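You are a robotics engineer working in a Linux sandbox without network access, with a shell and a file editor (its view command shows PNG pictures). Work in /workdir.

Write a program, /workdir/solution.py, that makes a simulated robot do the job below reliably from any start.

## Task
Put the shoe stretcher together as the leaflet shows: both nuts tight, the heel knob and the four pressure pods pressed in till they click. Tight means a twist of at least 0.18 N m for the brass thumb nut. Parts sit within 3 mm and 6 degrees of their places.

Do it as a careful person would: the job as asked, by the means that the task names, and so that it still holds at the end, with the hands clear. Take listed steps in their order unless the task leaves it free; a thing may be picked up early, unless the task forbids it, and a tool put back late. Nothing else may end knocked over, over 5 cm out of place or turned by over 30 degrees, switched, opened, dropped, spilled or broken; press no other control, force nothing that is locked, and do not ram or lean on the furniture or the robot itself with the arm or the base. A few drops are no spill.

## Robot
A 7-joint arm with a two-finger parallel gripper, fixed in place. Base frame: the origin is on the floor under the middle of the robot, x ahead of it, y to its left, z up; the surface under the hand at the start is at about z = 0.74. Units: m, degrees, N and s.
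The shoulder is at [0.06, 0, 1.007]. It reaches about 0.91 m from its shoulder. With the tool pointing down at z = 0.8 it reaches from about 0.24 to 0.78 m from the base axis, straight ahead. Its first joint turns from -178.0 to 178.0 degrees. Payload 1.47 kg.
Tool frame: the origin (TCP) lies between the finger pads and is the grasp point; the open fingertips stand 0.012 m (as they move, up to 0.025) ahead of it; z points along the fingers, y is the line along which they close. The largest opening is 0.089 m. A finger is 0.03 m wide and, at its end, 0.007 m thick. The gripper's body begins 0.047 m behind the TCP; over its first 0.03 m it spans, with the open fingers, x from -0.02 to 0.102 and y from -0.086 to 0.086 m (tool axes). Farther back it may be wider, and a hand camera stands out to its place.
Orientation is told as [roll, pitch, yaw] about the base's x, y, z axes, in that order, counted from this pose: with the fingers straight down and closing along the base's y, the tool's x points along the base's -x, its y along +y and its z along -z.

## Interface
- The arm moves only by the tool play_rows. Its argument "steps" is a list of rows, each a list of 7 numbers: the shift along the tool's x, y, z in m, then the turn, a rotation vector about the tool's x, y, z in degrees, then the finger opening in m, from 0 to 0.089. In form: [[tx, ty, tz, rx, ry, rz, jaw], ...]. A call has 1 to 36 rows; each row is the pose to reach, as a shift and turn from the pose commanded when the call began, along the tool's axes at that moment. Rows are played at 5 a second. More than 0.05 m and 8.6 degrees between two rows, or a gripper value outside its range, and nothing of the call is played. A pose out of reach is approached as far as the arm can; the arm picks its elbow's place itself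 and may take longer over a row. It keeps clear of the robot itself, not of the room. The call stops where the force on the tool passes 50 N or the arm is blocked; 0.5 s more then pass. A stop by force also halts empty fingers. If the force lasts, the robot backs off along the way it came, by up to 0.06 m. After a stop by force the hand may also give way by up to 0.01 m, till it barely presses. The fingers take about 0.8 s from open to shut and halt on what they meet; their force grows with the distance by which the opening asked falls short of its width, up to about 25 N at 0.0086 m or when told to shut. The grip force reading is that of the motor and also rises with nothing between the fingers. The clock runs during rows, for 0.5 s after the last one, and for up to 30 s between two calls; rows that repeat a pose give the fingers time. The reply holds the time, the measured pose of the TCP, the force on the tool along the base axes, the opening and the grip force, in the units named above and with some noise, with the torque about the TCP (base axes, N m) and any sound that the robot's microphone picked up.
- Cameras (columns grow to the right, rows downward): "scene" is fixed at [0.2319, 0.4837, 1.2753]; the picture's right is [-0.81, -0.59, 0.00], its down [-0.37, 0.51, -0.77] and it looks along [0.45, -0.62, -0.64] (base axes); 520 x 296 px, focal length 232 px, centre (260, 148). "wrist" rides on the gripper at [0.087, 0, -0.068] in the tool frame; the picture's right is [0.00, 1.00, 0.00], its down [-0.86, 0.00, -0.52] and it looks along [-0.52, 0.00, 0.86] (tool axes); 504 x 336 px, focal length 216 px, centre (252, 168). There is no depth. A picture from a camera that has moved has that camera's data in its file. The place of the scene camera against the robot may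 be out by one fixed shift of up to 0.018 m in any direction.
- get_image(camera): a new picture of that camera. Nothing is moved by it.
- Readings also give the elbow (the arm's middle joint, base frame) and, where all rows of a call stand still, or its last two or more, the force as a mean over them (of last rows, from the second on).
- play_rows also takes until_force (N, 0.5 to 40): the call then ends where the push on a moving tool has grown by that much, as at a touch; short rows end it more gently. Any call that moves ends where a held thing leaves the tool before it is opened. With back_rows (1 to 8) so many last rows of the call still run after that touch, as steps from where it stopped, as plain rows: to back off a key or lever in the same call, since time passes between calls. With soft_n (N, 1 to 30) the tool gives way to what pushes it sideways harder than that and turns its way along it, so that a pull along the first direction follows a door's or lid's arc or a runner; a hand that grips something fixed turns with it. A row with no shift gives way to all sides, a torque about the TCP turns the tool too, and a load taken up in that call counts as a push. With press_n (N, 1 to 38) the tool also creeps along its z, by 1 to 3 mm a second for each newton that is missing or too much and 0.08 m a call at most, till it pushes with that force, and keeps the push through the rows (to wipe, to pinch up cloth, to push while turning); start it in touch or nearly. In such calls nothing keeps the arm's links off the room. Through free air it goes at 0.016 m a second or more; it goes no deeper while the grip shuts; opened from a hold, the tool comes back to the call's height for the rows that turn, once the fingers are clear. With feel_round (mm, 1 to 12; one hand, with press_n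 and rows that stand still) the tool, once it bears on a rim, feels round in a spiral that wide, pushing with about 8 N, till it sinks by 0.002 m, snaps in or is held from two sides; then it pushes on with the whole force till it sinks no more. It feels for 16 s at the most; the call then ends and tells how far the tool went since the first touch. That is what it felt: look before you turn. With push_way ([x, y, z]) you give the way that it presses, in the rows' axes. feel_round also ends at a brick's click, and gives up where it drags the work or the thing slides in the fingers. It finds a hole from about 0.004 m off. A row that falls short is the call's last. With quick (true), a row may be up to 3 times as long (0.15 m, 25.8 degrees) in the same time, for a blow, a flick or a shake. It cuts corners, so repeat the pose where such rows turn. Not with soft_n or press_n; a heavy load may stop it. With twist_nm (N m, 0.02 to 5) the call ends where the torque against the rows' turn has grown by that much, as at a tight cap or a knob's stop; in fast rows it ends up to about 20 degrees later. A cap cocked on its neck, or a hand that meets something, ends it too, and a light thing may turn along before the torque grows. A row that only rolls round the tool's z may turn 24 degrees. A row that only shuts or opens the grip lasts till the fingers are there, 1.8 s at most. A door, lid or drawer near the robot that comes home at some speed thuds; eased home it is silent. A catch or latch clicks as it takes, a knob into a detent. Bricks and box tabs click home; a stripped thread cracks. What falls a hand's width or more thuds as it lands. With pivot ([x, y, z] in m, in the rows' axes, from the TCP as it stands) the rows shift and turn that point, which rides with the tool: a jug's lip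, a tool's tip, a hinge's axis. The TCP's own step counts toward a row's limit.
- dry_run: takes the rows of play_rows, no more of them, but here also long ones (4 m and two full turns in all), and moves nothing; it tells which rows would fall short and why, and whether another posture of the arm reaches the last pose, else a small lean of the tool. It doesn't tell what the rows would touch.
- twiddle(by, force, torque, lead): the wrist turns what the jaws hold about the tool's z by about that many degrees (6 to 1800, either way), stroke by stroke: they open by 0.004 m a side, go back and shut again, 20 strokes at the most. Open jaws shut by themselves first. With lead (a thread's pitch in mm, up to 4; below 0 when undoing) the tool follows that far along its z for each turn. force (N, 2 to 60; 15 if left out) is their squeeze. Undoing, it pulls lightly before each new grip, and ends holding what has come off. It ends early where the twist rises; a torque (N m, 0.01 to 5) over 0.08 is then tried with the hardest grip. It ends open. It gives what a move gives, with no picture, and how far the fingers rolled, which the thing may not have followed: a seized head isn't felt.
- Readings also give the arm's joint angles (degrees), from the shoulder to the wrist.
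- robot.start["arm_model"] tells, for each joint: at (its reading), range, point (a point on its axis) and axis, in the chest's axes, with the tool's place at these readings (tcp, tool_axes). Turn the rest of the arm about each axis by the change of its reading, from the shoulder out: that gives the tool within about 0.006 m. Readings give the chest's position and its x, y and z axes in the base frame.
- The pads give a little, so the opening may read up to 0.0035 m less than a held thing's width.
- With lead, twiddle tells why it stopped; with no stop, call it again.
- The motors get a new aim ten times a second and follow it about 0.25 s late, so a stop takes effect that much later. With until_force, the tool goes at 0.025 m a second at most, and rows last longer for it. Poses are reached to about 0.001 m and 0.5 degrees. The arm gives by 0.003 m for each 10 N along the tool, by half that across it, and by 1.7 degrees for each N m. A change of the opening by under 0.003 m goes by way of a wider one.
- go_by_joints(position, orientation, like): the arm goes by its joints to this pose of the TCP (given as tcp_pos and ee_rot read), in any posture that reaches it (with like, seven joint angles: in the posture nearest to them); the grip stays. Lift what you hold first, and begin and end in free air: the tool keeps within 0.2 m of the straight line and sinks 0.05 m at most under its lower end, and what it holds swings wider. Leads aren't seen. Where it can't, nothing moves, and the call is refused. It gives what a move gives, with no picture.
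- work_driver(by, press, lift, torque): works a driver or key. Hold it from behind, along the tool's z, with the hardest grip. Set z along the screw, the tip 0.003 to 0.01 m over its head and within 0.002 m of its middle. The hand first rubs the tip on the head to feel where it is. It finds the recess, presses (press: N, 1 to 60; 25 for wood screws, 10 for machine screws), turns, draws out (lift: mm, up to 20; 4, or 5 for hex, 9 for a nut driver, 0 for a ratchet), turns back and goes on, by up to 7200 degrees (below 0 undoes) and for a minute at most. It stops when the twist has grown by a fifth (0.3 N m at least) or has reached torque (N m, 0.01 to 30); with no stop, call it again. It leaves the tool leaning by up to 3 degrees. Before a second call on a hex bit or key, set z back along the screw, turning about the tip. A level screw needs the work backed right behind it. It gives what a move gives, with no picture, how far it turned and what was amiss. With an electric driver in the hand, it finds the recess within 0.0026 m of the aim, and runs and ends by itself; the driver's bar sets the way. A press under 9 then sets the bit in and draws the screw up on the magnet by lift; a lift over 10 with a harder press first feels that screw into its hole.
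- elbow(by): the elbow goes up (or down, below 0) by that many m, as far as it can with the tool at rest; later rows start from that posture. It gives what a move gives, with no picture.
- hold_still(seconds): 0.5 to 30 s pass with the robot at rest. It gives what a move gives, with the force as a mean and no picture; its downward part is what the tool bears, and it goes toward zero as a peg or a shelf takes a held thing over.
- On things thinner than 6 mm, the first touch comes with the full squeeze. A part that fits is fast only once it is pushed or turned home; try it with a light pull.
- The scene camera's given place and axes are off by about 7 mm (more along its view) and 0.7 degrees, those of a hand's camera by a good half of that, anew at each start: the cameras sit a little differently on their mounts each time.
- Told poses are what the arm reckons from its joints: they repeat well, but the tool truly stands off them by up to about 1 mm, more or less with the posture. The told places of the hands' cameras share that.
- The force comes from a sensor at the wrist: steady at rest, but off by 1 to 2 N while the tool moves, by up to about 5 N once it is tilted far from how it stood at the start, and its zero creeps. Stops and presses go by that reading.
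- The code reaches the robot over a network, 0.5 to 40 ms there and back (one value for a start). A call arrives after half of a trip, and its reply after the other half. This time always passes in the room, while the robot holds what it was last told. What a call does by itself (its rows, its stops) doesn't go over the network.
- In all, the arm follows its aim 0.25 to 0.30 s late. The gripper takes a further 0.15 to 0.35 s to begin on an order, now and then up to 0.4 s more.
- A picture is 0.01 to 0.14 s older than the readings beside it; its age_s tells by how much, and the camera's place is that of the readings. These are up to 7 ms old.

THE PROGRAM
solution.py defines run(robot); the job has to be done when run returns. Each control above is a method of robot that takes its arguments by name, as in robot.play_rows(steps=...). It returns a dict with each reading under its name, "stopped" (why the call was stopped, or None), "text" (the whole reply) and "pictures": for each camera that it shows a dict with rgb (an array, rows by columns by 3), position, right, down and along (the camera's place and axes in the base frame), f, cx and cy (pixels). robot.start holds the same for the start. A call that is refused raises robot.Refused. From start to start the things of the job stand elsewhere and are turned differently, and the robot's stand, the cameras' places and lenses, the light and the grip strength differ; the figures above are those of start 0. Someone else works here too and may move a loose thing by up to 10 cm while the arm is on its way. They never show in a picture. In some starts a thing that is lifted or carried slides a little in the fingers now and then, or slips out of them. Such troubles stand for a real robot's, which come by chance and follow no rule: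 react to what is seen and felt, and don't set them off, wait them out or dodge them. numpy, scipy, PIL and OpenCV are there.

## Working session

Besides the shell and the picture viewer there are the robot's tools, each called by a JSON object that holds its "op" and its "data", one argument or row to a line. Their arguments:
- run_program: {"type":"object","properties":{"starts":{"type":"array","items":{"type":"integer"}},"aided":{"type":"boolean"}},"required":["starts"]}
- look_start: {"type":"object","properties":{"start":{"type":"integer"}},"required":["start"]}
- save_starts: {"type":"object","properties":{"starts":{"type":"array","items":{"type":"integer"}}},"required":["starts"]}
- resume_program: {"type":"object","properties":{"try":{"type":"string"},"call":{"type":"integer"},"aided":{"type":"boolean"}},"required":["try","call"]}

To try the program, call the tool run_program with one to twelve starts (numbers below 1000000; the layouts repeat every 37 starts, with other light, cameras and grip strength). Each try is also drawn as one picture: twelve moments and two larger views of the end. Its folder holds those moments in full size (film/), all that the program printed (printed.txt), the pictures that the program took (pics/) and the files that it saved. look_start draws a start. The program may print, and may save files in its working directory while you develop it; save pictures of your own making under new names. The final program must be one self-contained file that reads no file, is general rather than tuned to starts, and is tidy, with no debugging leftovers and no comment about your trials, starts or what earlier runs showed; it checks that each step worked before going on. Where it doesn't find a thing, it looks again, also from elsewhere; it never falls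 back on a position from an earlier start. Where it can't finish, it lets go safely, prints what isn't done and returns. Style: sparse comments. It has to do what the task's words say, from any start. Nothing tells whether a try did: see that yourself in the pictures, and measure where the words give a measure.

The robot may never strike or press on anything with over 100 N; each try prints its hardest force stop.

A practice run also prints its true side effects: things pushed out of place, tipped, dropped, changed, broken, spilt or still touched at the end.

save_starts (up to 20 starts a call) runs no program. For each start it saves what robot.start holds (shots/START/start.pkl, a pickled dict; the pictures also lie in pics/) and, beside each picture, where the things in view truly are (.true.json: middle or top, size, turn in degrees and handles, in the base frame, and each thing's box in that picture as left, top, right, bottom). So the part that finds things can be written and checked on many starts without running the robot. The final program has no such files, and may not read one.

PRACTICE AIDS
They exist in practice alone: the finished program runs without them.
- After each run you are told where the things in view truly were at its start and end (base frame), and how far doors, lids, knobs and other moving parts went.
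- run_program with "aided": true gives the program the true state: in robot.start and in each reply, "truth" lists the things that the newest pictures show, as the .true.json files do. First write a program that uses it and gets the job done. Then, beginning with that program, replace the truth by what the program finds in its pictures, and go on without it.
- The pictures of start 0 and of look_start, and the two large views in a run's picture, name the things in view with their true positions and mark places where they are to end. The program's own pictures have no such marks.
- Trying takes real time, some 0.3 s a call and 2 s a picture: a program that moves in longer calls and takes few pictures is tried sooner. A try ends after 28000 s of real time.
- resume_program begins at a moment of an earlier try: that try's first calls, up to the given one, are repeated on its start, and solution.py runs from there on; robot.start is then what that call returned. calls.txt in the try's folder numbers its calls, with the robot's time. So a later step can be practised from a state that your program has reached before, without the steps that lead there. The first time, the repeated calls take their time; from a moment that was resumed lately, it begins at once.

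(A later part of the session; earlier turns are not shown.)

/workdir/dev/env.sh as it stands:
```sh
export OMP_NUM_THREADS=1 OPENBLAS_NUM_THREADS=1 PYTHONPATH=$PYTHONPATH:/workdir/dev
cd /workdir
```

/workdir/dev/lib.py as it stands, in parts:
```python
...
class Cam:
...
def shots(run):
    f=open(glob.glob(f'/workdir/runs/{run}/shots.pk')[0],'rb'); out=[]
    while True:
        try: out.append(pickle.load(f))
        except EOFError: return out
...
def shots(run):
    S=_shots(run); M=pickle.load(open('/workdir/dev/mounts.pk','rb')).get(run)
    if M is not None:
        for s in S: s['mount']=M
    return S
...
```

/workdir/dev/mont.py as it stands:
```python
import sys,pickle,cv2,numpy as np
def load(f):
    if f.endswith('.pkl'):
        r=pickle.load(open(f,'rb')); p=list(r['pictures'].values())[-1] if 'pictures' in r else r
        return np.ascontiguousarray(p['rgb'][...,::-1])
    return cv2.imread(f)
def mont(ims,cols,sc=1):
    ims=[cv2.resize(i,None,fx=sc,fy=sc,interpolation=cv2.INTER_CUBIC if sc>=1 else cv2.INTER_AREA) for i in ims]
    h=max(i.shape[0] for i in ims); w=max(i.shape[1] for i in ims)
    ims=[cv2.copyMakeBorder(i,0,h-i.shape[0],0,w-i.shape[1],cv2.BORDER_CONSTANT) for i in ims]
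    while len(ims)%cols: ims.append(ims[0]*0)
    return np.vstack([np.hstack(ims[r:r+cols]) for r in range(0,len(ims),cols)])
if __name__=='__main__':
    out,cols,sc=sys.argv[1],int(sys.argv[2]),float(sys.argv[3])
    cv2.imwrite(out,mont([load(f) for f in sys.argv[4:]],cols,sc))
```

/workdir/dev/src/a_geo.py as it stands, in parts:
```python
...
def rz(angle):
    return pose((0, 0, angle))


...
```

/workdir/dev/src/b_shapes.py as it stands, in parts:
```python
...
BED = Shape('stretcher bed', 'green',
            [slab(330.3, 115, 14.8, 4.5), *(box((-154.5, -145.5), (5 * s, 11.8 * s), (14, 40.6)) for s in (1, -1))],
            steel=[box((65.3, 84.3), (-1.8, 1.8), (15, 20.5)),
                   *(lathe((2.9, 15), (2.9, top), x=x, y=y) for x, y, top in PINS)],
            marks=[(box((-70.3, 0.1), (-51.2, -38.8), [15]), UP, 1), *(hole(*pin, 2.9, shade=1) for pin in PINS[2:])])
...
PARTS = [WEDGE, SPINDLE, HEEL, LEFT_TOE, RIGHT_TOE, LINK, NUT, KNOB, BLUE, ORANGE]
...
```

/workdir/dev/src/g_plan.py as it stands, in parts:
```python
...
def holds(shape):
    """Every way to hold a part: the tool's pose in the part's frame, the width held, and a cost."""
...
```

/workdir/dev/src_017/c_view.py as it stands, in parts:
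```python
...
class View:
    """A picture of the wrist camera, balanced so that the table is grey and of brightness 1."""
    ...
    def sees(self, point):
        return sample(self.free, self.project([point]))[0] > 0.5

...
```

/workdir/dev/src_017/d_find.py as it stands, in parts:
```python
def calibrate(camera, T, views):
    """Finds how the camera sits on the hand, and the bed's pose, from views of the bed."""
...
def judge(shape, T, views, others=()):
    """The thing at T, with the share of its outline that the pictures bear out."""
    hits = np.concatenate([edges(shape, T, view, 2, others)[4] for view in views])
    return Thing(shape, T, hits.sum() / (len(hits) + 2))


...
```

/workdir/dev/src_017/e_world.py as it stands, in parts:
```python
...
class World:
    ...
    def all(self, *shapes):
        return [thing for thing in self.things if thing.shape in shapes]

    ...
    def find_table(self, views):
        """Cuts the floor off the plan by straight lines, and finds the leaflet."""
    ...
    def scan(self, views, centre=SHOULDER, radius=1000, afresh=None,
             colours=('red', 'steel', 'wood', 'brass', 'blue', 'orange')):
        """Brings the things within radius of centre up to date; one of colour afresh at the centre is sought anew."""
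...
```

{"op": "run_program", "data": {
  "starts": [38,42,43,44,45,46,47,48,49,50,51,52],
  "aided": true
}}

```text
start 38: the program did not end by itself; ended at 47 s after 31 calls; force stops 0; side effects: none; picture: runs/018_start38/film.png
truly, at the start (base frame, m): stretcher bed middle [0.269, 0.422, 0.776], turned 135.0 degrees; brass wedge middle [0.172, 0.749, 0.753], turned 121.0 degrees; screw spindle middle [0.361, 0.538, 0.76], turned -54.0 degrees; heel block middle [0.024, 0.49, 0.762], turned 29.0 degrees; hinge link middle [0.596, 0.38, 0.754], turned -66.0 degrees; left toe block middle [0.105, 0.628, 0.758], turned -61.0 degrees; right toe block middle [0.044, 0.572, 0.758], turned -41.0 degrees; brass thumb nut middle [0.575, 0.271, 0.745], turned 104.0 degrees; blue pressure pod middle [0.648, 0.09, 0.75], turned 108.0 degrees; orange pressure pod middle [0.533, 0.322, 0.75], turned -163.0 degrees; brass thumb nut middle [0.526, 0.229, 0.745], turned -101.0 degrees; blue pressure pod middle [0.271, 0.237, 0.75], turned 27.0 degrees; heel knob middle [0.668, 0.431, 0.751], turned -49.0 degrees; link rest middle [0.596, 0.38, 0.745], turned -66.0 degrees; pod rack middle [0.483, 0.13, 0.747], turned -45.0 degrees; spindle rest middle [0.359, 0.54, 0.752], turned -54.0 degrees
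truly, at the end (base frame, m): stretcher bed middle [0.269, 0.422, 0.776], turned 135.0 degrees; brass wedge middle [0.172, 0.749, 0.753], turned 121.0 degrees; screw spindle middle [0.361, 0.538, 0.76], turned -54.0 degrees; heel block middle [0.024, 0.49, 0.762], turned 29.0 degrees; hinge link middle [0.596, 0.38, 0.754], turned -66.0 degrees; left toe block middle [0.105, 0.628, 0.758], turned -61.0 degrees; right toe block middle [0.044, 0.572, 0.758], turned -41.0 degrees; brass thumb nut middle [0.575, 0.271, 0.745], turned 104.0 degrees; orange pressure pod middle [0.533, 0.322, 0.75], turned -163.0 degrees; brass thumb nut middle [0.526, 0.229, 0.745], turned -101.0 degrees; blue pressure pod middle [0.271, 0.237, 0.75], turned 27.0 degrees; orange pressure pod middle [0.23, 0.308, 0.75], turned 106.0 degrees; spindle rest middle [0.359, 0.54, 0.752], turned -54.0 degrees; leaflet middle [0.452, 0.722, 0.873], turned -36.0 degrees; link rest middle [0.596, 0.38, 0.745], turned -66.0 degrees; pod rack middle [0.483, 0.13, 0.747], turned -45.0 degrees

start 42: the program ran to its end; ended at 1076 s after 437 calls; force stops 0; side effects: none; picture: runs/018_start42/film.png
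truly, at the start (base frame, m): stretcher bed middle [0.493, -0.145, 0.776], turned -86.0 degrees; brass wedge middle [0.616, 0.083, 0.753], turned -71.0 degrees; screw spindle middle [0.646, -0.149, 0.76], turned -77.0 degrees; heel block middle [0.706, 0.204, 0.762], turned -2.0 degrees; hinge link middle [0.489, -0.448, 0.754], turned -86.0 degrees; left toe block middle [0.487, 0.174, 0.758], turned -116.0 degrees; right toe block middle [0.349, 0.158, 0.758], turned -76.0 degrees; brass thumb nut middle [0.545, -0.36, 0.745], turned 157.0 degrees; blue pressure pod middle [0.4, -0.549, 0.75], turned -37.0 degrees; orange pressure pod middle [0.373, -0.052, 0.75], turned -110.0 degrees; brass thumb nut middle [0.365, -0.252, 0.745], turned 165.0 degrees; blue pressure pod middle [0.319, -0.248, 0.75], turned 136.0 degrees; orange pressure pod middle [0.326, -0.597, 0.75], turned -176.0 degrees; heel knob middle [0.588, -0.447, 0.751], turned 95.0 degrees; pod rack middle [0.383, -0.45, 0.747], turned -90.0 degrees; spindle rest middle [0.645, -0.146, 0.752], turned -77.0 degrees
truly, at the end (base frame, m): stretcher bed middle [0.493, -0.145, 0.776], turned -86.0 degrees; brass wedge middle [0.499, -0.22, 0.768], turned -86.0 degrees; screw spindle middle [0.489, -0.085, 0.773], turned -86.0 degrees; heel block middle [0.487, -0.043, 0.777], turned -86.0 degrees; hinge link middle [0.495, -0.169, 0.794], turned 94.0 degrees; left toe block middle [0.528, -0.226, 0.773], turned -87.0 degrees; right toe block middle [0.471, -0.23, 0.773], turned -86.0 degrees; brass thumb nut middle [0.469, -0.171, 0.803], turned 152.0 degrees; orange pressure pod middle [0.373, -0.052, 0.75], turned -110.0 degrees; brass thumb nut middle [0.521, -0.168, 0.803], turned -159.0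 degrees; spindle rest middle [0.646, -0.146, 0.752], turned -76.0 degrees
MODE nuts
time 1075.5 pics 140 elbow 1.0831 setbacks 0

start 43: the program ran to its end; ended at 1675 s after 691 calls; force stops 0; side effects: none; picture: runs/018_start43/film.png
truly, at the start (base frame, m): stretcher bed middle [0.318, 0.353, 0.776], turned 134.0 degrees; brass wedge middle [0.416, 0.399, 0.753], turned 100.0 degrees; screw spindle middle [0.485, 0.499, 0.76], turned -49.0 degrees; heel block middle [0.375, 0.499, 0.762], turned 97.0 degrees; hinge link middle [0.716, 0.386, 0.754], turned -46.0 degrees; left toe block middle [0.232, 0.632, 0.758], turned -41.0 degrees; right toe block middle [0.124, 0.626, 0.758], turned -45.0 degrees; brass thumb nut middle [0.649, 0.433, 0.745], turned 16.0 degrees; blue pressure pod middle [0.61, 0.38, 0.75], turned -44.0 degrees; orange pressure pod middle [0.624, 0.341, 0.75], turned -47.0 degrees; brass thumb nut middle [0.68, 0.056, 0.745], turned 117.0 degrees; blue pressure pod middle [0.581, 0.151, 0.756], turned 25.0 degrees; orange pressure pod middle [0.582, 0.284, 0.75], turned 169.0 degrees; heel knob middle [0.518, 0.302, 0.751], turned 154.0 degrees; pod rack middle [0.503, 0.143, 0.747], turned -30.0 degrees; spindle rest middle [0.482, 0.501, 0.752], turned -49.0 degrees
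truly, at the end (base frame, m): stretcher bed middle [0.318, 0.353, 0.776], turned 134.0 degrees; brass wedge middle [0.265, 0.406, 0.768], turned 135.0 degrees; screw spindle middle [0.361, 0.309, 0.773], turned 135.0 degrees; heel block middle [0.389, 0.28, 0.777], turned 135.0 degrees; hinge link middle [0.301, 0.37, 0.794], turned -45.0 degrees; left toe block middle [0.239, 0.391, 0.773], turned 135.0 degrees; right toe block middle [0.281, 0.433, 0.773], turned 134.0 degrees; brass thumb nut middle [0.32, 0.388, 0.803], turned -96.0 degrees; blue pressure pod middle [0.61, 0.38, 0.75], turned -44.0 degrees; orange pressure pod middle [0.624, 0.341, 0.75], turned -47.0 degrees; brass thumb nut middle [0.282, 0.352, 0.803], turned 136.0 degrees; orange pressure pod middle [0.582, 0.284, 0.75], turned 169.0 degrees; heel knob middle [0.518, 0.302, 0.751], turned 154.0 degrees; spindle rest middle [0.483, 0.501, 0.752], turned -48.0 degrees; pod rack middle [0.503, 0.143, 0.747], turned -30.0 degrees; leaflet middle [0.509, 0.698, 0.873], turned -46.0 degrees
MODE nuts
GAVE UP thumb nut it is not to be found
time 1675.3 pics 258 elbow 1.0369 setbacks 3

start 44: the program ran to its end; ended at 1220 s after 507 calls; force stops 0; side effects: none; picture: runs/018_start44/film.png
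truly, at the start (base frame, m): stretcher bed middle [0.341, 0.407, 0.776], turned -49.0 degrees; brass wedge middle [0.102, 0.743, 0.753], turned -49.0 degrees; screw spindle middle [0.439, 0.489, 0.76], turned -39.0 degrees; heel block middle [0.178, 0.364, 0.762], turned -144.0 degrees; hinge link middle [0.523, 0.28, 0.754], turned -46.0 degrees; left toe block middle [0.194, 0.667, 0.758], turned -38.0 degrees; right toe block middle [0.035, 0.547, 0.758], turned -70.0 degrees; brass thumb nut middle [0.783, 0.398, 0.745], turned -170.0 degrees; blue pressure pod middle [0.343, 0.17, 0.75], turned 168.0 degrees; brass thumb nut middle [0.65, 0.306, 0.745], turned -65.0 degrees; blue pressure pod middle [0.313, 0.232, 0.75], turned 15.0 degrees; orange pressure pod middle [0.579, 0.137, 0.75], turned 177.0 degrees; heel knob middle [0.581, 0.226, 0.751], turned 141.0 degrees; link rest middle [0.523, 0.28, 0.745], turned -46.0 degrees; spindle rest middle [0.436, 0.491, 0.752], turned -39.0 degrees; pod rack middle [0.518, 0.094, 0.747], turned -45.0 degrees
truly, at the end (base frame, m): 
MODE nuts
GAVE UP heel block it is not to be found
^^^^
  File "solution.py", line 1288, in inspect
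    self.refind_bed()
    ~~~~~~~~~~~~~~~^^
  File "solution.py", line 1682, in g
    try: r = f(self, *a, **k)
             ~^^^^^^^^^^^^^^^
  File "solution.py", line 1280, in refind_bed
    self.track_bed(views, found.T @ rz(180 * (found.T[:3, 0] @ self.bed.T[:3, 0] < 0)))
    ~~~~~~~~~~~~~~^^^^^^^^^^^^^^^^^^^^^^^^^^^^^^^^^^^^^^^^^^^^^^^^^^^^^^^^^^^^^^^^^^^^^
  File "solution.py", line 1679, in g
    b = before(self, *a, **k) if before else None
        ~~~~~~^^^^^^^^^^^^^^^
TypeError: <lambda>() takes 2 positional arguments but 3 were given

time 1219.7 pics 191 elbow 1.0169 setbacks 9

start 45: the program ran to its end; ended at 2080 s after 1099 calls; force stops 1, the hardest at 51 N; side effects: none; picture: runs/018_start45/film.png
truly, at the start (base frame, m): stretcher bed middle [0.389, 0.328, 0.776], turned 146.0 degrees; brass wedge middle [0.415, 0.619, 0.753], turned 129.0 degrees; screw spindle middle [0.487, 0.418, 0.76], turned -43.0 degrees; heel block middle [0.378, 0.767, 0.762], turned 69.0 degrees; hinge link middle [0.685, 0.289, 0.754], turned -11.0 degrees; left toe block middle [0.199, 0.634, 0.758], turned -63.0 degrees; right toe block middle [0.071, 0.512, 0.758], turned -28.0 degrees; brass thumb nut middle [0.634, -0.032, 0.745], turned 116.0 degrees; blue pressure pod middle [0.354, 0.179, 0.75], turned -58.0 degrees; orange pressure pod middle [0.558, 0.196, 0.75], turned 67.0 degrees; brass thumb nut middle [0.416, 0.11, 0.745], turned 63.0 degrees; blue pressure pod middle [0.614, 0.362, 0.75], turned 17.0 degrees; heel knob middle [0.786, 0.106, 0.751], turned -132.0 degrees
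truly, at the end (base frame, m): stretcher bed middle [0.389, 0.328, 0.776], turned 146.0 degrees; brass wedge middle [0.327, 0.37, 0.768], turned 147.0 degrees; screw spindle middle [0.44, 0.294, 0.773], turned 146.0 degrees; heel block middle [0.474, 0.271, 0.777], turned 147.0 degrees; hinge link middle [0.369, 0.342, 0.795], turned -34.0 degrees; left toe block middle [0.304, 0.351, 0.773], turned 146.0 degrees; right toe block middle [0.336, 0.398, 0.773], turned 147.0 degrees; brass thumb nut middle [0.634, -0.032, 0.745], turned 116.0 degrees; blue pressure pod middle [0.347, 0.388, 0.794], turned -121.0 degrees; orange pressure pod middle [0.311, 0.404, 0.794], turned 116.0 degrees; brass thumb nut middle [0.416, 0.11, 0.745], turned 63.0 degrees; blue pressure pod middle [0.318, 0.345, 0.794], turned 30.0 degrees; orange pressure pod middle [0.29, 0.371, 0.794], turned 48.0 degrees; heel knob middle [0.472, 0.273, 0.804], turned -122.0 degrees; spindle rest middle [0.488, 0.421, 0.752], turned -41.0 degrees; pod rack middle [0.554, 0.059, 0.747], turned -45.0 degrees
MODE no nuts
time 2079.5 pics 353 elbow 1.0262 setbacks 0

start 46: the program ran to its end; ended at 1661 s after 672 calls; force stops 0; side effects: none; picture: runs/018_start46/film.png
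truly, at the start (base frame, m): stretcher bed middle [0.371, -0.042, 0.776], turned 107.0 degrees; brass wedge middle [0.657, 0.097, 0.753], turned 8.0 degrees; screw spindle middle [0.564, -0.071, 0.76], turned -80.0 degrees; heel block middle [0.594, 0.206, 0.762], turned 80.0 degrees; hinge link middle [0.439, -0.415, 0.754], turned -77.0 degrees; left toe block middle [0.437, 0.248, 0.758], turned -87.0 degrees; right toe block middle [0.34, 0.259, 0.758], turned -66.0 degrees; brass thumb nut middle [0.585, -0.305, 0.745], turned 106.0 degrees; orange pressure pod middle [0.369, -0.54, 0.75], turned 116.0 degrees; brass thumb nut middle [0.416, -0.342, 0.745], turned -44.0 degrees; blue pressure pod middle [0.514, -0.259, 0.75], turned -121.0 degrees; orange pressure pod middle [0.6, -0.248, 0.75], turned -104.0 degrees; heel knob middle [0.292, -0.246, 0.751], turned 66.0 degrees; pod rack middle [0.333, -0.4, 0.747], turned -90.0 degrees; link rest middle [0.439, -0.415, 0.745], turned -77.0 degrees; spindle rest middle [0.563, -0.067, 0.752], turned -80.0 degrees
truly, at the end (base frame, m): stretcher bed middle [0.371, -0.042, 0.776], turned 107.0 degrees; brass wedge middle [0.35, 0.03, 0.768], turned 106.0 degrees; screw spindle middle [0.389, -0.101, 0.773], turned 106.0 degrees; heel block middle [0.402, -0.14, 0.777], turned 107.0 degrees; hinge link middle [0.364, -0.019, 0.794], turned -75.0 degrees; left toe block middle [0.32, 0.028, 0.773], turned 107.0 degrees; right toe block middle [0.375, 0.046, 0.773], turned 107.0 degrees; brass thumb nut middle [0.389, -0.011, 0.803], turned -130.0 degrees; blue pressure pod middle [0.234, -0.257, 0.75], turned -173.0 degrees; brass thumb nut middle [0.34, -0.026, 0.803], turned 121.0 degrees; heel knob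 middle [0.292, -0.246, 0.751], turned 66.0 degrees; spindle rest middle [0.567, -0.067, 0.752], turned -78.0 degrees; leaflet middle [0.747, -0.196, 0.873], turned -92.0 degrees; pod rack middle [0.333, -0.4, 0.747], turned -90.0 degrees
MODE nuts
time 1661.2 pics 210 elbow 1.0079 setbacks 2

start 47: the program ran to its end; ended at 1669 s after 895 calls; force stops 0; side effects: none; picture: runs/018_start47/film.png
truly, at the start (base frame, m): stretcher bed middle [0.497, -0.184, 0.776], turned -93.0 degrees; brass wedge middle [0.679, 0.167, 0.753], turned 0.0 degrees; screw spindle middle [0.606, -0.176, 0.76], turned -92.0 degrees; heel block middle [0.71, 0.08, 0.762], turned 174.0 degrees; hinge link middle [0.566, -0.432, 0.754], turned -122.0 degrees; left toe block middle [0.53, 0.153, 0.758], turned -53.0 degrees; right toe block middle [0.394, 0.103, 0.758], turned -59.0 degrees; brass thumb nut middle [0.304, -0.445, 0.745], turned -138.0 degrees; blue pressure pod middle [0.345, -0.121, 0.75], turned 167.0 degrees; orange pressure pod middle [0.306, -0.158, 0.75], turned 164.0 degrees; brass thumb nut middle [0.661, -0.289, 0.745], turned -11.0 degrees; blue pressure pod middle [0.504, -0.545, 0.75], turned 90.0 degrees; orange pressure pod middle [0.398, -0.155, 0.75], turned -66.0 degrees; heel knob middle [0.306, -0.228, 0.751], turned -2.0 degrees; spindle rest middle [0.605, -0.173, 0.752], turned -92.0 degrees
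truly, at the end (base frame, m): stretcher bed middle [0.497, -0.184, 0.776], turned -93.0 degrees; screw spindle middle [0.501, -0.122, 0.773], turned -93.0 degrees; heel block middle [0.503, -0.081, 0.777], turned -93.0 degrees; hinge link middle [0.496, -0.208, 0.794], turned 87.0 degrees; left toe block middle [0.522, -0.268, 0.773], turned -93.0 degrees; right toe block middle [0.464, -0.264, 0.773], turned -93.0 degrees; brass thumb nut middle [0.304, -0.445, 0.745], turned -138.0 degrees; blue pressure pod middle [0.519, -0.253, 0.794], turned 168.0 degrees; brass thumb nut middle [0.661, -0.289, 0.745], turned -11.0 degrees; blue pressure pod middle [0.468, -0.25, 0.794], turned -34.0 degrees; heel knob middle [0.503, -0.083, 0.804], turned 95.0 degrees; spindle rest middle [0.607, -0.173, 0.752], turned -93.0 degrees; leaflet middle [0.807, -0.24, 0.873], turned -87.0 degrees; link rest middle [0.566, -0.432, 0.745], turned -122.0 degrees
MODE no nuts
GAVE UP orange pod it is not to be found
time 1668.8 pics 313 elbow 1.089 setbacks 2

start 48: the program ran to its end; ended at 1965 s after 1001 calls; force stops 0; side effects: none; picture: runs/018_start48/film.png
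truly, at the start (base frame, m): stretcher bed middle [0.362, 0.414, 0.776], turned -50.0 degrees; brass wedge middle [0.249, 0.627, 0.753], turned -98.0 degrees; screw spindle middle [0.437, 0.503, 0.76], turned -47.0 degrees; heel block middle [0.159, 0.432, 0.762], turned -169.0 degrees; hinge link middle [0.664, 0.322, 0.754], turned -45.0 degrees; left toe block middle [0.137, 0.592, 0.758], turned -33.0 degrees; right toe block middle [0.035, 0.587, 0.758], turned -47.0 degrees; brass thumb nut middle [0.523, 0.207, 0.745], turned -140.0 degrees; blue pressure pod middle [0.565, 0.26, 0.75], turned -169.0 degrees; orange pressure pod middle [0.229, 0.343, 0.75], turned -116.0 degrees; brass thumb nut middle [0.698, 0.142, 0.745], turned 7.0 degrees; blue pressure pod middle [0.615, 0.412, 0.75], turned -88.0 degrees; heel knob middle [0.595, 0.216, 0.751], turned 76.0 degrees
truly, at the end (base frame, m): stretcher bed middle [0.362, 0.414, 0.776], turned -50.0 degrees; brass wedge middle [0.41, 0.357, 0.768], turned -50.0 degrees; screw spindle middle [0.322, 0.461, 0.773], turned -50.0 degrees; heel block middle [0.296, 0.492, 0.777], turned -50.0 degrees; hinge link middle [0.378, 0.395, 0.795], turned -51.0 degrees; left toe block middle [0.438, 0.369, 0.773], turned -50.0 degrees; right toe block middle [0.393, 0.332, 0.773], turned -50.0 degrees; brass thumb nut middle [0.523, 0.207, 0.745], turned -140.0 degrees; blue pressure pod middle [0.427, 0.378, 0.794], turned -157.0 degrees; brass thumb nut middle [0.698, 0.142, 0.745], turned 7.0 degrees; blue pressure pod middle [0.386, 0.345, 0.794], turned -81.0 degrees; heel knob middle [0.297, 0.49, 0.804], turned 104.0 degrees; spindle rest middle [0.436, 0.506, 0.752], turned -46.0 degrees; leaflet middle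 [0.555, 0.766, 0.873], turned -35.0 degrees
MODE no nuts
GAVE UP orange pod it is not to be found
time 1965.4 pics 367 elbow 1.0599 setbacks 3

start 49: the program ran to its end; ended at 2229 s after 910 calls; force stops 0; side effects: none; picture: runs/018_start49/film.png
truly, at the start (base frame, m): stretcher bed middle [0.42, 0.349, 0.776], turned -49.0 degrees; brass wedge middle [0.229, 0.31, 0.753], turned -41.0 degrees; screw spindle middle [0.568, 0.422, 0.76], turned -38.0 degrees; heel block middle [0.418, 0.62, 0.762], turned -57.0 degrees; hinge link middle [0.767, 0.177, 0.754], turned -32.0 degrees; left toe block middle [0.208, 0.518, 0.758], turned -57.0 degrees; right toe block middle [0.15, 0.452, 0.758], turned -54.0 degrees; brass thumb nut middle [0.424, 0.116, 0.745], turned 163.0 degrees; blue pressure pod middle [0.719, 0.305, 0.75], turned -7.0 degrees; orange pressure pod middle [0.628, 0.22, 0.75], turned 170.0 degrees; brass thumb nut middle [0.489, 0.107, 0.745], turned -67.0 degrees; orange pressure pod middle [0.771, 0.278, 0.75], turned 108.0 degrees; heel knob middle [0.607, 0.114, 0.751], turned -136.0 degrees; spindle rest middle [0.564, 0.423, 0.752], turned -38.0 degrees; pod rack middle [0.589, 0.023, 0.747], turned -45.0 degrees; leaflet middle [0.79, 0.496, 0.873], turned -39.0 degrees
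truly, at the end (base frame, m): stretcher bed middle [0.42, 0.349, 0.776], turned -49.0 degrees; brass wedge middle [0.47, 0.293, 0.768], turned -48.0 degrees; screw spindle middle [0.38, 0.395, 0.773], turned -49.0 degrees; heel block middle [0.352, 0.426, 0.777], turned -49.0 degrees; hinge link middle [0.767, 0.177, 0.754], turned -32.0 degrees; left toe block middle [0.496, 0.306, 0.773], turned -49.0 degrees; right toe block middle [0.049, 0.681, 0.812], turned -98.0 degrees; brass thumb nut middle [0.424, 0.116, 0.745], turned 163.0 degrees; brass thumb nut middle [0.489, 0.107, 0.745], turned -67.0 degrees; heel knob middle [0.607, 0.114, 0.751], turned -136.0 degrees; spindle rest middle [0.57, 0.428, 0.752], turned -39.0 degrees; leaflet middle [0.807, 0.55, 0.873], turned -50.0 degrees
MODE no nuts
GAVE UP right toe block it takes too long
GAVE UP link it takes too long
GAVE UP heel knob it takes too long
GAVE UP blue pod it takes too long
GAVE UP blue pod it takes too long
GAVE UP orange pod it takes too long
GAVE UP orange pod it takes too long
time 2229.0 pics 318 elbow 1.0389 setbacks 12

start 50: the program ran to its end; ended at 1273 s after 425 calls; force stops 0; side effects: none; picture: runs/018_start50/film.png
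truly, at the start (base frame, m): stretcher bed middle [0.449, 0.034, 0.776], turned -65.0 degrees; brass wedge middle [0.679, 0.032, 0.753], turned -109.0 degrees; screw spindle middle [0.61, -0.038, 0.76], turned -87.0 degrees; heel block middle [0.604, 0.359, 0.762], turned 59.0 degrees; hinge link middle [0.66, -0.292, 0.754], turned -74.0 degrees; left toe block middle [0.501, 0.347, 0.758], turned -90.0 degrees; right toe block middle [0.335, 0.335, 0.758], turned -72.0 degrees; brass thumb nut middle [0.613, -0.405, 0.745], turned -116.0 degrees; blue pressure pod middle [0.582, -0.356, 0.75], turned -50.0 degrees; orange pressure pod middle [0.581, -0.255, 0.75], turned 50.0 degrees; brass thumb nut middle [0.271, -0.181, 0.745], turned 19.0 degrees; blue pressure pod middle [0.495, -0.364, 0.75], turned -123.0 degrees; orange pressure pod middle [0.541, -0.251, 0.75], turned -147.0 degrees; heel knob middle [0.626, -0.232, 0.751], turned 86.0 degrees; spindle rest middle [0.609, -0.035, 0.752], turned -87.0 degrees
truly, at the end (base frame, m): stretcher bed middle [0.448, 0.034, 0.776], turned -66.0 degrees; brass wedge middle [0.479, -0.034, 0.768], turned -66.0 degrees; screw spindle middle [0.423, 0.09, 0.773], turned -66.0 degrees; heel block middle [0.406, 0.127, 0.777], turned -66.0 degrees; hinge link middle [0.458, 0.011, 0.794], turned 115.0 degrees; left toe block middle [0.509, -0.029, 0.773], turned -65.0 degrees; right toe block middle [0.456, -0.054, 0.773], turned -66.0 degrees; brass thumb nut middle [0.435, 0.001, 0.803], turned -90.0 degrees; blue pressure pod middle [0.582, -0.356, 0.75], turned -50.0 degrees; brass thumb nut middle [0.482, 0.023, 0.803], turned 32.0 degrees; blue pressure pod middle [0.495, -0.364, 0.75], turned -123.0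 degrees; spindle rest middle [0.61, -0.034, 0.752], turned -87.0 degrees
MODE nuts
time 1272.7 pics 134 elbow 1.0971 setbacks 0

start 51: the program ran to its end; ended at 2331 s after 1449 calls; force stops 0; side effects: none; picture: runs/018_start51/film.png
truly, at the start (base frame, m): stretcher bed middle [0.379, -0.046, 0.776], turned -66.0 degrees; brass wedge middle [0.581, 0.324, 0.753], turned -52.0 degrees; screw spindle middle [0.543, -0.094, 0.76], turned -90.0 degrees; heel block middle [0.247, 0.239, 0.762], turned -8.0 degrees; hinge link middle [0.504, -0.456, 0.754], turned -118.0 degrees; left toe block middle [0.429, 0.246, 0.758], turned -68.0 degrees; right toe block middle [0.328, 0.265, 0.758], turned -99.0 degrees; brass thumb nut middle [0.567, -0.273, 0.745], turned 14.0 degrees; blue pressure pod middle [0.34, -0.289, 0.75], turned -7.0 degrees; orange pressure pod middle [0.481, -0.251, 0.75], turned -170.0 degrees; brass thumb nut middle [0.369, -0.513, 0.745], turned 38.0 degrees; blue pressure pod middle [0.429, -0.4, 0.75], turned 42.0 degrees; orange pressure pod middle [0.604, -0.337, 0.75], turned -57.0 degrees; heel knob middle [0.255, -0.416, 0.751], turned 112.0 degrees; spindle rest middle [0.542, -0.091, 0.752], turned -90.0 degrees; leaflet middle [0.799, -0.033, 0.873], turned -95.0 degrees
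truly, at the end (base frame, m): stretcher bed middle [0.379, -0.046, 0.776], turned -66.0 degrees; screw spindle middle [0.354, 0.011, 0.773], turned -66.0 degrees; heel block middle [0.338, 0.047, 0.777], turned -66.0 degrees; hinge link middle [0.39, -0.068, 0.795], turned -66.0 degrees; left toe block middle [0.44, -0.11, 0.773], turned -66.0 degrees; right toe block middle [0.387, -0.132, 0.773], turned -66.0 degrees; brass thumb nut middle [0.567, -0.273, 0.745], turned 14.0 degrees; brass thumb nut middle [0.369, -0.513, 0.745], turned 38.0 degrees; blue pressure pod middle [0.429, -0.4, 0.75], turned 42.0 degrees; heel knob middle [0.339, 0.045, 0.804], turned -139.0 degrees; spindle rest middle [0.544, -0.091, 0.752], turned -90.0 degrees; leaflet middle [0.799, -0.033, 0.873], turned -95.0 degrees
MODE no nuts
GAVE UP blue pod it takes too long
GAVE UP blue pod it takes too long
GAVE UP orange pod it takes too long
GAVE UP orange pod it takes too long
time 2331.0 pics 484 elbow 1.132 setbacks 4

start 52: the program ran to its end; ended at 1444 s after 492 calls; force stops 0; side effects: none; picture: runs/018_start52/film.png
truly, at the start (base frame, m): stretcher bed middle [0.49, -0.048, 0.776], turned -90.0 degrees; brass wedge middle [0.377, 0.051, 0.753], turned 41.0 degrees; screw spindle middle [0.597, -0.048, 0.76], turned -91.0 degrees; heel block middle [0.683, 0.067, 0.762], turned -54.0 degrees; hinge link middle [0.552, -0.365, 0.754], turned -90.0 degrees; left toe block middle [0.61, 0.192, 0.758], turned -85.0 degrees; right toe block middle [0.469, 0.24, 0.758], turned -76.0 degrees; brass thumb nut middle [0.356, -0.129, 0.745], turned -7.0 degrees; blue pressure pod middle [0.613, -0.237, 0.75], turned 74.0 degrees; orange pressure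 pod middle [0.336, -0.255, 0.75], turned 46.0 degrees; brass thumb nut middle [0.388, -0.204, 0.745], turned -84.0 degrees; blue pressure pod middle [0.571, -0.281, 0.75], turned 176.0 degrees; orange pressure pod middle [0.519, -0.244, 0.75], turned 68.0 degrees; heel knob middle [0.681, -0.246, 0.751], turned -101.0 degrees; pod rack middle [0.383, -0.35, 0.747], turned -90.0 degrees; link rest middle [0.552, -0.365, 0.745], turned -90.0 degrees
truly, at the end (base frame, m): stretcher bed middle [0.49, -0.048, 0.776], turned -90.0 degrees; brass wedge middle [0.491, -0.123, 0.768], turned -89.0 degrees; screw spindle middle [0.489, 0.013, 0.773], turned -89.0 degrees; heel block middle [0.489, 0.054, 0.777], turned -90.0 degrees; hinge link middle [0.49, -0.072, 0.794], turned -90.0 degrees; left toe block middle [0.519, -0.13, 0.773], turned -89.0 degrees; right toe block middle [0.462, -0.131, 0.773], turned -90.0 degrees; brass thumb nut middle [0.516, -0.072, 0.803], turned 14.0 degrees; orange pressure pod middle [0.336, -0.255, 0.75], turned 46.0 degrees; brass thumb nut middle [0.464, -0.072, 0.803], turned 122.0 degrees; orange pressure pod middle [0.453, -0.295, 0.751], turned -120.0 degrees; spindle rest middle [0.598, -0.045, 0.752], turned -90.0 degrees; leaflet middle [0.862, 0.02, 0.873], turned -85.0 degrees
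MODE nuts
time 1444.1 pics 152 elbow 1.0529 setbacks 2
```

```bash
cd /workdir; cat runs/018_start38/log.txt | cut -c1-230; cat runs/018_start38/printed.txt | tail -5; tail -3 runs/018_start38/calls.txt;  stat -c %y runs/018_start38/log.txt runs/018_start38/shots.pk runs/018_start51/log.txt; echo; grep -c DROP runs/018*/log.txt | tr '\n' ' '; grep -n '!!' runs/018*/log.txt | cut -c10-140
```

```text
   5.7 c4 #2   sweep 
  36.0 c24 #12   raise_elbow [103.9   1.1 -45.1 127.3   1.2  51.9 120.6]
  36.9 c25 #12      ~ [291.5 385.3 161.8] g88.8  {'out of reach, approached as far as the arm can': 'row 1'}
29 43.7 s get_image
30 47.1 s play_rows
31 47.2 s get_image
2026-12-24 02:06:09.681104503 +0000
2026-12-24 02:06:17.518404565 +0000
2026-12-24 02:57:35.722266326 +0000

runs/018_start38/log.txt:0 runs/018_start42/log.txt:3 runs/018_start43/log.txt:3 runs/018_start44/log.txt:1 runs/018_start45/log.txt:6 runs/018_start46/log.txt:3 runs/018_start47/log.txt:6 runs/018_start48/log.txt:4 runs/018_start49/log.txt:4 runs/018_start50/log.txt:3 runs/018_start51/log.txt:3 runs/018_start52/log.txt:3 start43/log.txt:170:1094.1 c451 #164    !! pick Setback the fingers met something
start43/log.txt:201:1380.9 c539 #186    !! tighten UpsideDown its thread does not take
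start43/log.txt:236:1654.2 c677 #252    !! find Unfinished it is not to be found
start44/log.txt:9:  69.6 c37 #18    !! pick Setback it is no longer where it was
start44/log.txt:86: 579.2 c210 #82     !! inspect Setback the arm did not get there
start44/log.txt:96: 591.7 c216 #82     !! inspect Setback the arm did not get there
start44/log.txt:116: 868.7 c309 #127    !! find Unfinished it is not to be found
start44/log.txt:154:1036.4 c402 #155   !! bring Dislodged 0
start44/log.txt:171:1110.4 c443 #169    !! pick Setback it slipped out of the fingers
start44/log.txt:182:1157.4 c470 #177    !! pick Setback it is stuck
start44/log.txt:189:1189.4 c486 #182    !! pick Setback it slipped out of the fingers
start44/log.txt:196:1219.7 c507 #191      !! refind_bed TypeError <lambda>() takes 2 positional arguments but 3 were given
start46/log.txt:192: 819.1 c438 #148    !! tighten UpsideDown its thread does not take
start46/log.txt:259:1370.1 c595 #188    !! tighten UpsideDown its thread does not take
start47/log.txt:91: 541.9 c228 #77    !! put_aside Setback it slipped out of the fingers
start47/log.txt:354:1643.5 c881 #307    !! find Unfinished it is not to be found
start48/log.txt:75: 450.4 c198 #66   !! bring Dislodged 1
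start48/log.txt:91: 595.7 c245 #86    !! put_aside Setback it slipped out of the fingers
start48/log.txt:398:1943.2 c987 #361    !! find Unfinished it is not to be found
start49/log.txt:227:1343.7 c555 #175    !! pick Setback it is no longer where it was
start49/log.txt:270:1581.4 c653 #207     !! put_aside Setback it slipped out of the fingers
start49/log.txt:296:1706.7 c708 #233     !! inspect Setback there is no place to look from
start49/log.txt:304:1757.7 c724 #240    !! pick Setback it is no longer where it was
start49/log.txt:321:1978.7 c792 #273     !! inspect Setback there is no place to look from
start49/log.txt:361:2201.5 c892 #310   !! bring Unfinished it takes too long
start49/log.txt:364:2201.5 c892 #310   !! bring Unfinished it takes too long
start49/log.txt:367:2201.5 c892 #310   !! bring Unfinished it takes too long
start49/log.txt:370:2201.5 c892 #310   !! bring Unfinished it takes too long
start49/log.txt:373:2201.5 c892 #310   !! bring Unfinished it takes too long
start49/log.txt:376:2201.5 c892 #310   !! bring Unfinished it takes too long
start49/log.txt:379:2201.5 c892 #310   !! bring Unfinished it takes too long
start51/log.txt:718:2310.3 c1435 #478   !! bring Unfinished it takes too long
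start51/log.txt:721:2310.3 c1435 #478   !! bring Unfinished it takes too long
start51/log.txt:724:2310.3 c1435 #478   !! bring Unfinished it takes too long
start51/log.txt:727:2310.3 c1435 #478   !! bring Unfinished it takes too long
start52/log.txt:160:1115.6 c404 #126    !! tighten UpsideDown its thread does not take
start52/log.txt:174:1195.6 c434 #136    !! pick Setback the fingers met something
```

```bash
cd /workdir; . dev/env.sh; free -m; cat /sys/fs/cgroup/memory.max /sys/fs/cgroup/memory.events 2>/dev/null; ls -la runs/018_start38; cat > /tmp/t.py <<'E'
exec(open('/workdir/dev/lib.py').read())
import resource
def mem(w): print(w, resource.getrusage(0).ru_maxrss//1024,'MB',round(time.process_time(),1),flush=True)
S=shots('018_start38'); cam=Cam(S[0]['mount']); V=[View(s['pic'],s['T'],s['gap'],cam) for s in S]; mem(len(S))
far=V[2:11]; W=World(); W.find_table(far); mem('table'); W.scan(far,radius=750,colours=['green']); mem('green')
bed=W.all(BED)[0]; views=V[11:]+[v for v in far if v.sees(bed.middle)]; told=cam.mount; R=[]
for turn in (0,180):
    R.append((judge(BED,calibrate(cam,bed.T@rz(turn),views),views),cam.mount)); cam.mount=told
best,cam.mount=max(R,key=lambda r:r[0].quality); bed.T=best.T; bed.mounted=True; mem(best.quality)
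W.scan(far); mem('scan'); print([t.shape.name for t in W.things])
for sh in PARTS: holds(sh); mem((sh.name,len(holds(sh)[0])))
E
timeout 300 python /tmp/t.py
```

```text
               total        used        free      shared  buff/cache   available
Mem:            3984         370        3322          13         531        3614
Swap:              0           0           0
total 8840
drwxr-xr-x  4 agent agent    4096 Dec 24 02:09 .
drwxr-xr-x 81 agent agent    4096 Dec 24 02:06 ..
-rw-r--r--  1 agent agent     607 Jan  1  1970 calls.txt
drwxr-xr-x  2 agent agent    4096 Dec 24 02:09 film
-rw-r--r--  1 agent agent 1271386 Jan  1  1970 film.png
-rw-r--r--  1 agent agent     204 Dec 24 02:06 log.txt
drwxr-xr-x  2 agent agent    4096 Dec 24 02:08 pics
-rw-r--r--  1 agent agent       0 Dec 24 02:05 printed.txt
-rw-r--r--  1 agent agent 7663539 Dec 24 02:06 shots.pk
-rw-r--r--  1 agent agent   88375 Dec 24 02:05 solution.py
15 178 MB 0.8
table 347 MB 3.3
green 347 MB 5.4
0.8657603454376207 348 MB 5.9
scan 415 MB 17.8
['leaflet', 'leaflet', 'stretcher bed', 'spindle', 'link', 'pod rack', 'left toe block', 'right toe block', 'spindle rest', 'heel block', 'link rest', 'wedge', 'thumb nut', 'thumb nut', 'heel knob', 'blue pod', 'blue pod', 'orange pod', 'orange pod']
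('wedge', 76320) 415 MB 17.9
('spindle', 3640) 415 MB 17.9
('heel block', 80280) 415 MB 18.0
('left toe block', 36018) 415 MB 18.0
('right toe block', 36018) 415 MB 18.1
('link', 25116) 415 MB 18.1
('thumb nut', 17220) 415 MB 18.1
('heel knob', 16760) 415 MB 18.1
('blue pod', 17020) 415 MB 18.1
('orange pod', 17020) 415 MB 18.2
```

```bash
cd /workdir; cat > dev/lg.sh <<'E'
# lg.sh run from to : brief log
sed -n "$2,$3p" /workdir/runs/$1/log.txt | grep -v "track_bed -> True\|  sits \|    misfit\| recover \|fingers rolled\|measure_hold -> True q[0-9.]* TRUE" | sed 's/  */ /g; s/\[ /[/g; s/ \]/]/g' | cut -c1-${4:-150}
E
sh dev/lg.sh 018_start44 17 118 | grep -v "inspect ->.*170 \(spindle\|wedge\)"
```

```text
 139.3 c66 #27 release at [74.8 -0.1 15.3] yaw -0.2 tilt 0.1 F[-0.1 -0.1 -0.1]
 148.2 c72 #29 misfit -> [0.7 -1.4] TRUE d[0.3 -0. 0.9] yaw -49.0 tilt 0 
 148.2 c72 #29 bring ======== spindle
 157.1 c78 #32 inspect -> [440. 488. 20.] 302.56428345890396 spindle [440. 488. 20.] t0 q0.67 [('wood', [509.0, 301.0])] 
 157.1 c78 #32 find -> [439.6 488.3 20.] yaw -39.6 tilt 0.0 q0.67 TRUE d[-0.6 0.7 0.] yaw -39.0 tilt 11 
 157.1 c78 #32 plan -> w8 (0, 0)>(0, 0) at [-16. -0. 12.8] g21,21 SEAT 
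 179.2 c87 #34 pick -> gap 7.5 off [0.6 0.2 -0.8] [-0.5 -0. -0.3] 
 191.4 c94 #35 release at [-61.5 0.1 34.4] yaw 0.3 tilt -0.1 F[0. -0.3 -1.2]
 200.9 c100 #37 misfit -> [0.5 -0.2] TRUE d[-0.2 0.8 0.2] yaw -49.0 tilt 11 
 200.9 c100 #37 bring ======== heel block
 210.2 c106 #40 inspect -> [178. 364. 22.] 170 heel block [178. 364. 22.] t0 q0.81 
 210.2 c106 #40 find -> [177.8 364.1 22.5] yaw -144.6 tilt 0.0 q0.81 TRUE d[0.2 -0.1 -0.5] yaw -144.0 tilt 0 
 210.2 c106 #40 plan -> w54 (0, 0)>(0, 0) at [8.4 0. 5.5] g67,67 SEAT 
 235.4 c112 #42 pick -> gap 53.6 off [2.1 -0.3 0.1] [-0.1 -0.1 0.] 
 238.2 c113 #42 ~ [206.1 409.7 78.7] g0.0 stopped in row 8: the held thing left the tool {'heard': 'thud'}
 239.8 c114 #42 release at [-96.3 -94.3 50.3] yaw -60.8 tilt 1.3 F[-0.3 -0.4 0.]
 251.2 c122 #45 inspect -> [209. 420. 0.] 260 
 282.7 c136 #52 inspect -> [509. 301. 14.] 170 [('wood', [511.0, 298.0])] [21.3s]
 321.6 c142 #55 inspect -> [509. 301. 14.] 320 link [524. 280. 14.] t0 q0.85; thumb nut [650. 306. 5.] t0 q0.86; heel knob [581. 227. 11.] t0 q0.77; b
 333.3 c148 #58 inspect -> [511. 298. 14.] 170 [('wood', [511.0, 298.0])] [23.9s]
 372.4 c154 #61 inspect -> [35. 547. 18.] 170 right toe block [35. 548. 18.] t0 q0.82 
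 389.8 c160 #64 inspect -> [194. 668. 18.] 170 left toe block [195. 668. 18.] t0 q0.76 
 389.8 c160 #64 sweep 
 464.1 c180 #74 raise_elbow [148.1 -40. -113.7 114.5 -45.1 56.7 41.]
 466.2 c181 #74 ~ [518. 231.2 87.9] g88.8 {'out of reach, approached as far as the arm can': 'row 1'}
 469.1 c183 #75 raise_elbow [167.5 -45.1 -116.6 105.4 -46.7 60.2 53.2]
 470.7 c184 #75 ~ [480.2 354.4 88.] g88.8 {'out of reach, approached as far as the arm can': 'row 1'}
 473.6 c186 #76 inspect -> [502. 295. 14.] 170 [('wood', [541.0, 267.0]), ('wood', [514.0, 297.0])] [7.6s]
 473.6 c186 #76 raise_elbow [151. -27.5 -112.3 126.9 -35.6 47.8 45.3]
 495.6 c187 #76 ~ [434.2 273.5 87.4] g88.8 {'out of reach, approached as far as the arm can': 'row 1'}
 498.1 c189 #77 raise_elbow [152.7 -37. -123.7 109.5 -37.8 54.4 30.6]
 499.9 c190 #77 ~ [556.4 202.6 87.4] g88.8 {'out of reach, approached as far as the arm can': 'row 1'}
 503.4 c192 #78 raise_elbow [167.4 -45.2 -120.7 101.1 -44.6 61. 46.7]
 505.0 c193 #78 ~ [519.8 326.2 87.4] g88.8 {'out of reach, approached as far as the arm can': 'row 1'}
 508.2 c195 #79 inspect -> [541. 267. 14.] 170 [('wood', [543.0, 267.0]), ('wood', [530.0, 312.0])] [21.8s]
 508.2 c195 #79 raise_elbow [149.6 -29.8 -115.6 122.9 -36.2 49.3 39.4]
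 539.5 c196 #79 ~ [474.4 245.5 87.5] g88.8 {'out of reach, approached as far as the arm can': 'row 1'}
 542.1 c198 #80 raise_elbow [158.2 -39. -123.2 107.2 -39.5 55.9 36.2]
 544.2 c199 #80 ~ [546.1 248.1 87.9] g88.8 {'out of reach, approached as far as the arm can': 'row 1'}
 547.8 c201 #81 raise_elbow [172.1 -50.5 -117.6 96.4 -49.3 64.8 52.2]
 549.5 c202 #81 ~ [508.4 371. 87.2] g88.8 {'out of reach, approached as far as the arm can': 'row 1'}
 552.8 c204 #82 inspect -> [530. 312. 14.] 170 [('wood', [545.0, 270.0]), ('wood', [514.0, 296.0])] [11.0s]
 552.8 c204 #82 raise_elbow [153.3 -38.4 -111.2 118.5 -44.9 55. 49.7]
 569.8 c205 #82 ~ [462.8 290.3 87.9] g88.8 {'out of reach, approached as far as the arm can': 'row 1'}
 573.1 c206 #82 ~ [251.4 480.6 92.5] g88.8 {'out of reach, approached as far as the arm can': 'row 10 (row 10: joint 1 at its end (1 is at the shoulde
 573.1 c206 #82 raise_elbow [175.3 -69.3 -90.4 123.8 -87.7 73. 104.4]
 574.3 c207 #82 ~ [251.3 480.3 92.1] g88.8 {'out of reach, approached as far as the arm can': 'row 1'}
 576.5 c208 #82 ~ [182.3 470.6 92.4] g88.8 {'out of reach, approached as far as the arm can': 'row 5 (row 5: joint 1 at its end (1 is at the shoulder)
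 576.5 c208 #82 raise_elbow [175.3 -64.2 -89.4 138.1 -101.9 69. 123.5]
 577.6 c209 #82 ~ [182.6 470.4 92.3] g88.8 {'out of reach, approached as far as the arm can': 'row 1'}
 579.2 c210 #82 ~ [194.2 457.9 92.1] g88.8 {'out of reach, approached as far as the arm can': 'row 3 (row 3: joint 1 at its end (1 is at the shoulder)
 579.2 c210 #82 !! inspect Setback the arm did not get there
 579.2 c210 #82 raise_elbow [175.1 -57.9 -89.9 139.5 -101.1 69. 128.6]
 580.9 c211 #82 ~ [194. 458. 92.2] g88.8 {'out of reach, approached as far as the arm can': 'row 1'}
 583.4 c212 #82 ~ [345.7 463.5 105.6] g88.8 {'out of reach, approached as far as the arm can': 'row 6 (row 6: joint 1 at its end (1 is at the shoulder
 583.4 c212 #82 raise_elbow [175. -81.8 -88.9 132.3 -127.6 101.3 104.6]
 584.5 c213 #82 ~ [345.2 462.3 105.3] g88.8 {'out of reach, approached as far as the arm can': 'row 1'}
 587.6 c214 #82 ~ [375.7 414.5 117.] g88.8 {'out of reach, approached as far as the arm can': 'row 10 (row 10: joint 1 at its end (1 is at the shoulde
 587.6 c214 #82 raise_elbow [175.3 -78.8 -89. 132.8 -125.2 113.7 85.5]
 588.7 c215 #82 ~ [375.4 414.6 117.1] g88.8 {'out of reach, approached as far as the arm can': 'row 1'}
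 591.7 c216 #82 ~ [377.4 389.4 132.4] g88.8 {'out of reach, approached as far as the arm can': 'row 9 (row 9: joint 1 at its end (1 is at the shoulder
 591.7 c216 #82 !! inspect Setback the arm did not get there
 591.7 c216 #82 sweep 
 591.7 c216 #82 raise_elbow [175.2 -68.4 -88.9 131.2 -112.5 111.9 79.8]
 593.0 c217 #82 ~ [377.7 389.1 132.3] g88.8 {'out of reach, approached as far as the arm can': 'row 1'}
 597.9 c219 #83 raise_elbow [88.3 -93.9 -55.5 127.1 -101.4 97.5 49.1]
 602.9 c222 #84 raise_elbow [89.9 -41.3 -68.3 128.4 -65. 44.6 43.9]
 604.8 c223 #84 ~ [580.5 94.3 295.8] g88.8 {'out of reach, approached as far as the arm can': 'row 1'}
 641.4 c243 #94 inspect -> [504. 295. 14.] 170 [('wood', [540.0, 265.0]), ('wood', [528.0, 308.0]), ('wood', [507.0, 289.0])] [10.1s]
 663.5 c249 #97 inspect -> [528. 308. 14.] 170 [('wood', [541.0, 266.0]), ('wood', [528.0, 309.0])] [24.9s]
 700.1 c255 #100 inspect -> [541. 266. 14.] 170 [('wood', [543.0, 265.0])] [19.1s]
 738.4 c261 #103 inspect -> [36. 547. 18.] 170 right toe block [36. 547. 18.] t0 q0.78 
 748.0 c267 #106 inspect -> [194. 667. 18.] 170 left toe block [195. 668. 18.] t0 q0.76 
 748.0 c267 #106 sweep 
 800.3 c291 #118 inspect -> [503. 295. 14.] 170 [('wood', [541.0, 265.0]), ('wood', [518.0, 300.0])] [6.9s]
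 819.8 c297 #121 inspect -> [541. 265. 14.] 170 [('wood', [543.0, 265.0])] [18.8s]
 857.8 c303 #124 inspect -> [35. 548. 18.] 170 right toe block [36. 547. 18.] t0 q0.82 
 868.7 c309 #127 inspect -> [194. 668. 18.] 170 left toe block [195. 668. 18.] t0 q0.76 
 868.7 c309 #127 !! find Unfinished it is not to be found
 868.7 c309 #127 GAVE UP it is not to be found
 868.7 c309 #127 bring ======== left toe block
```

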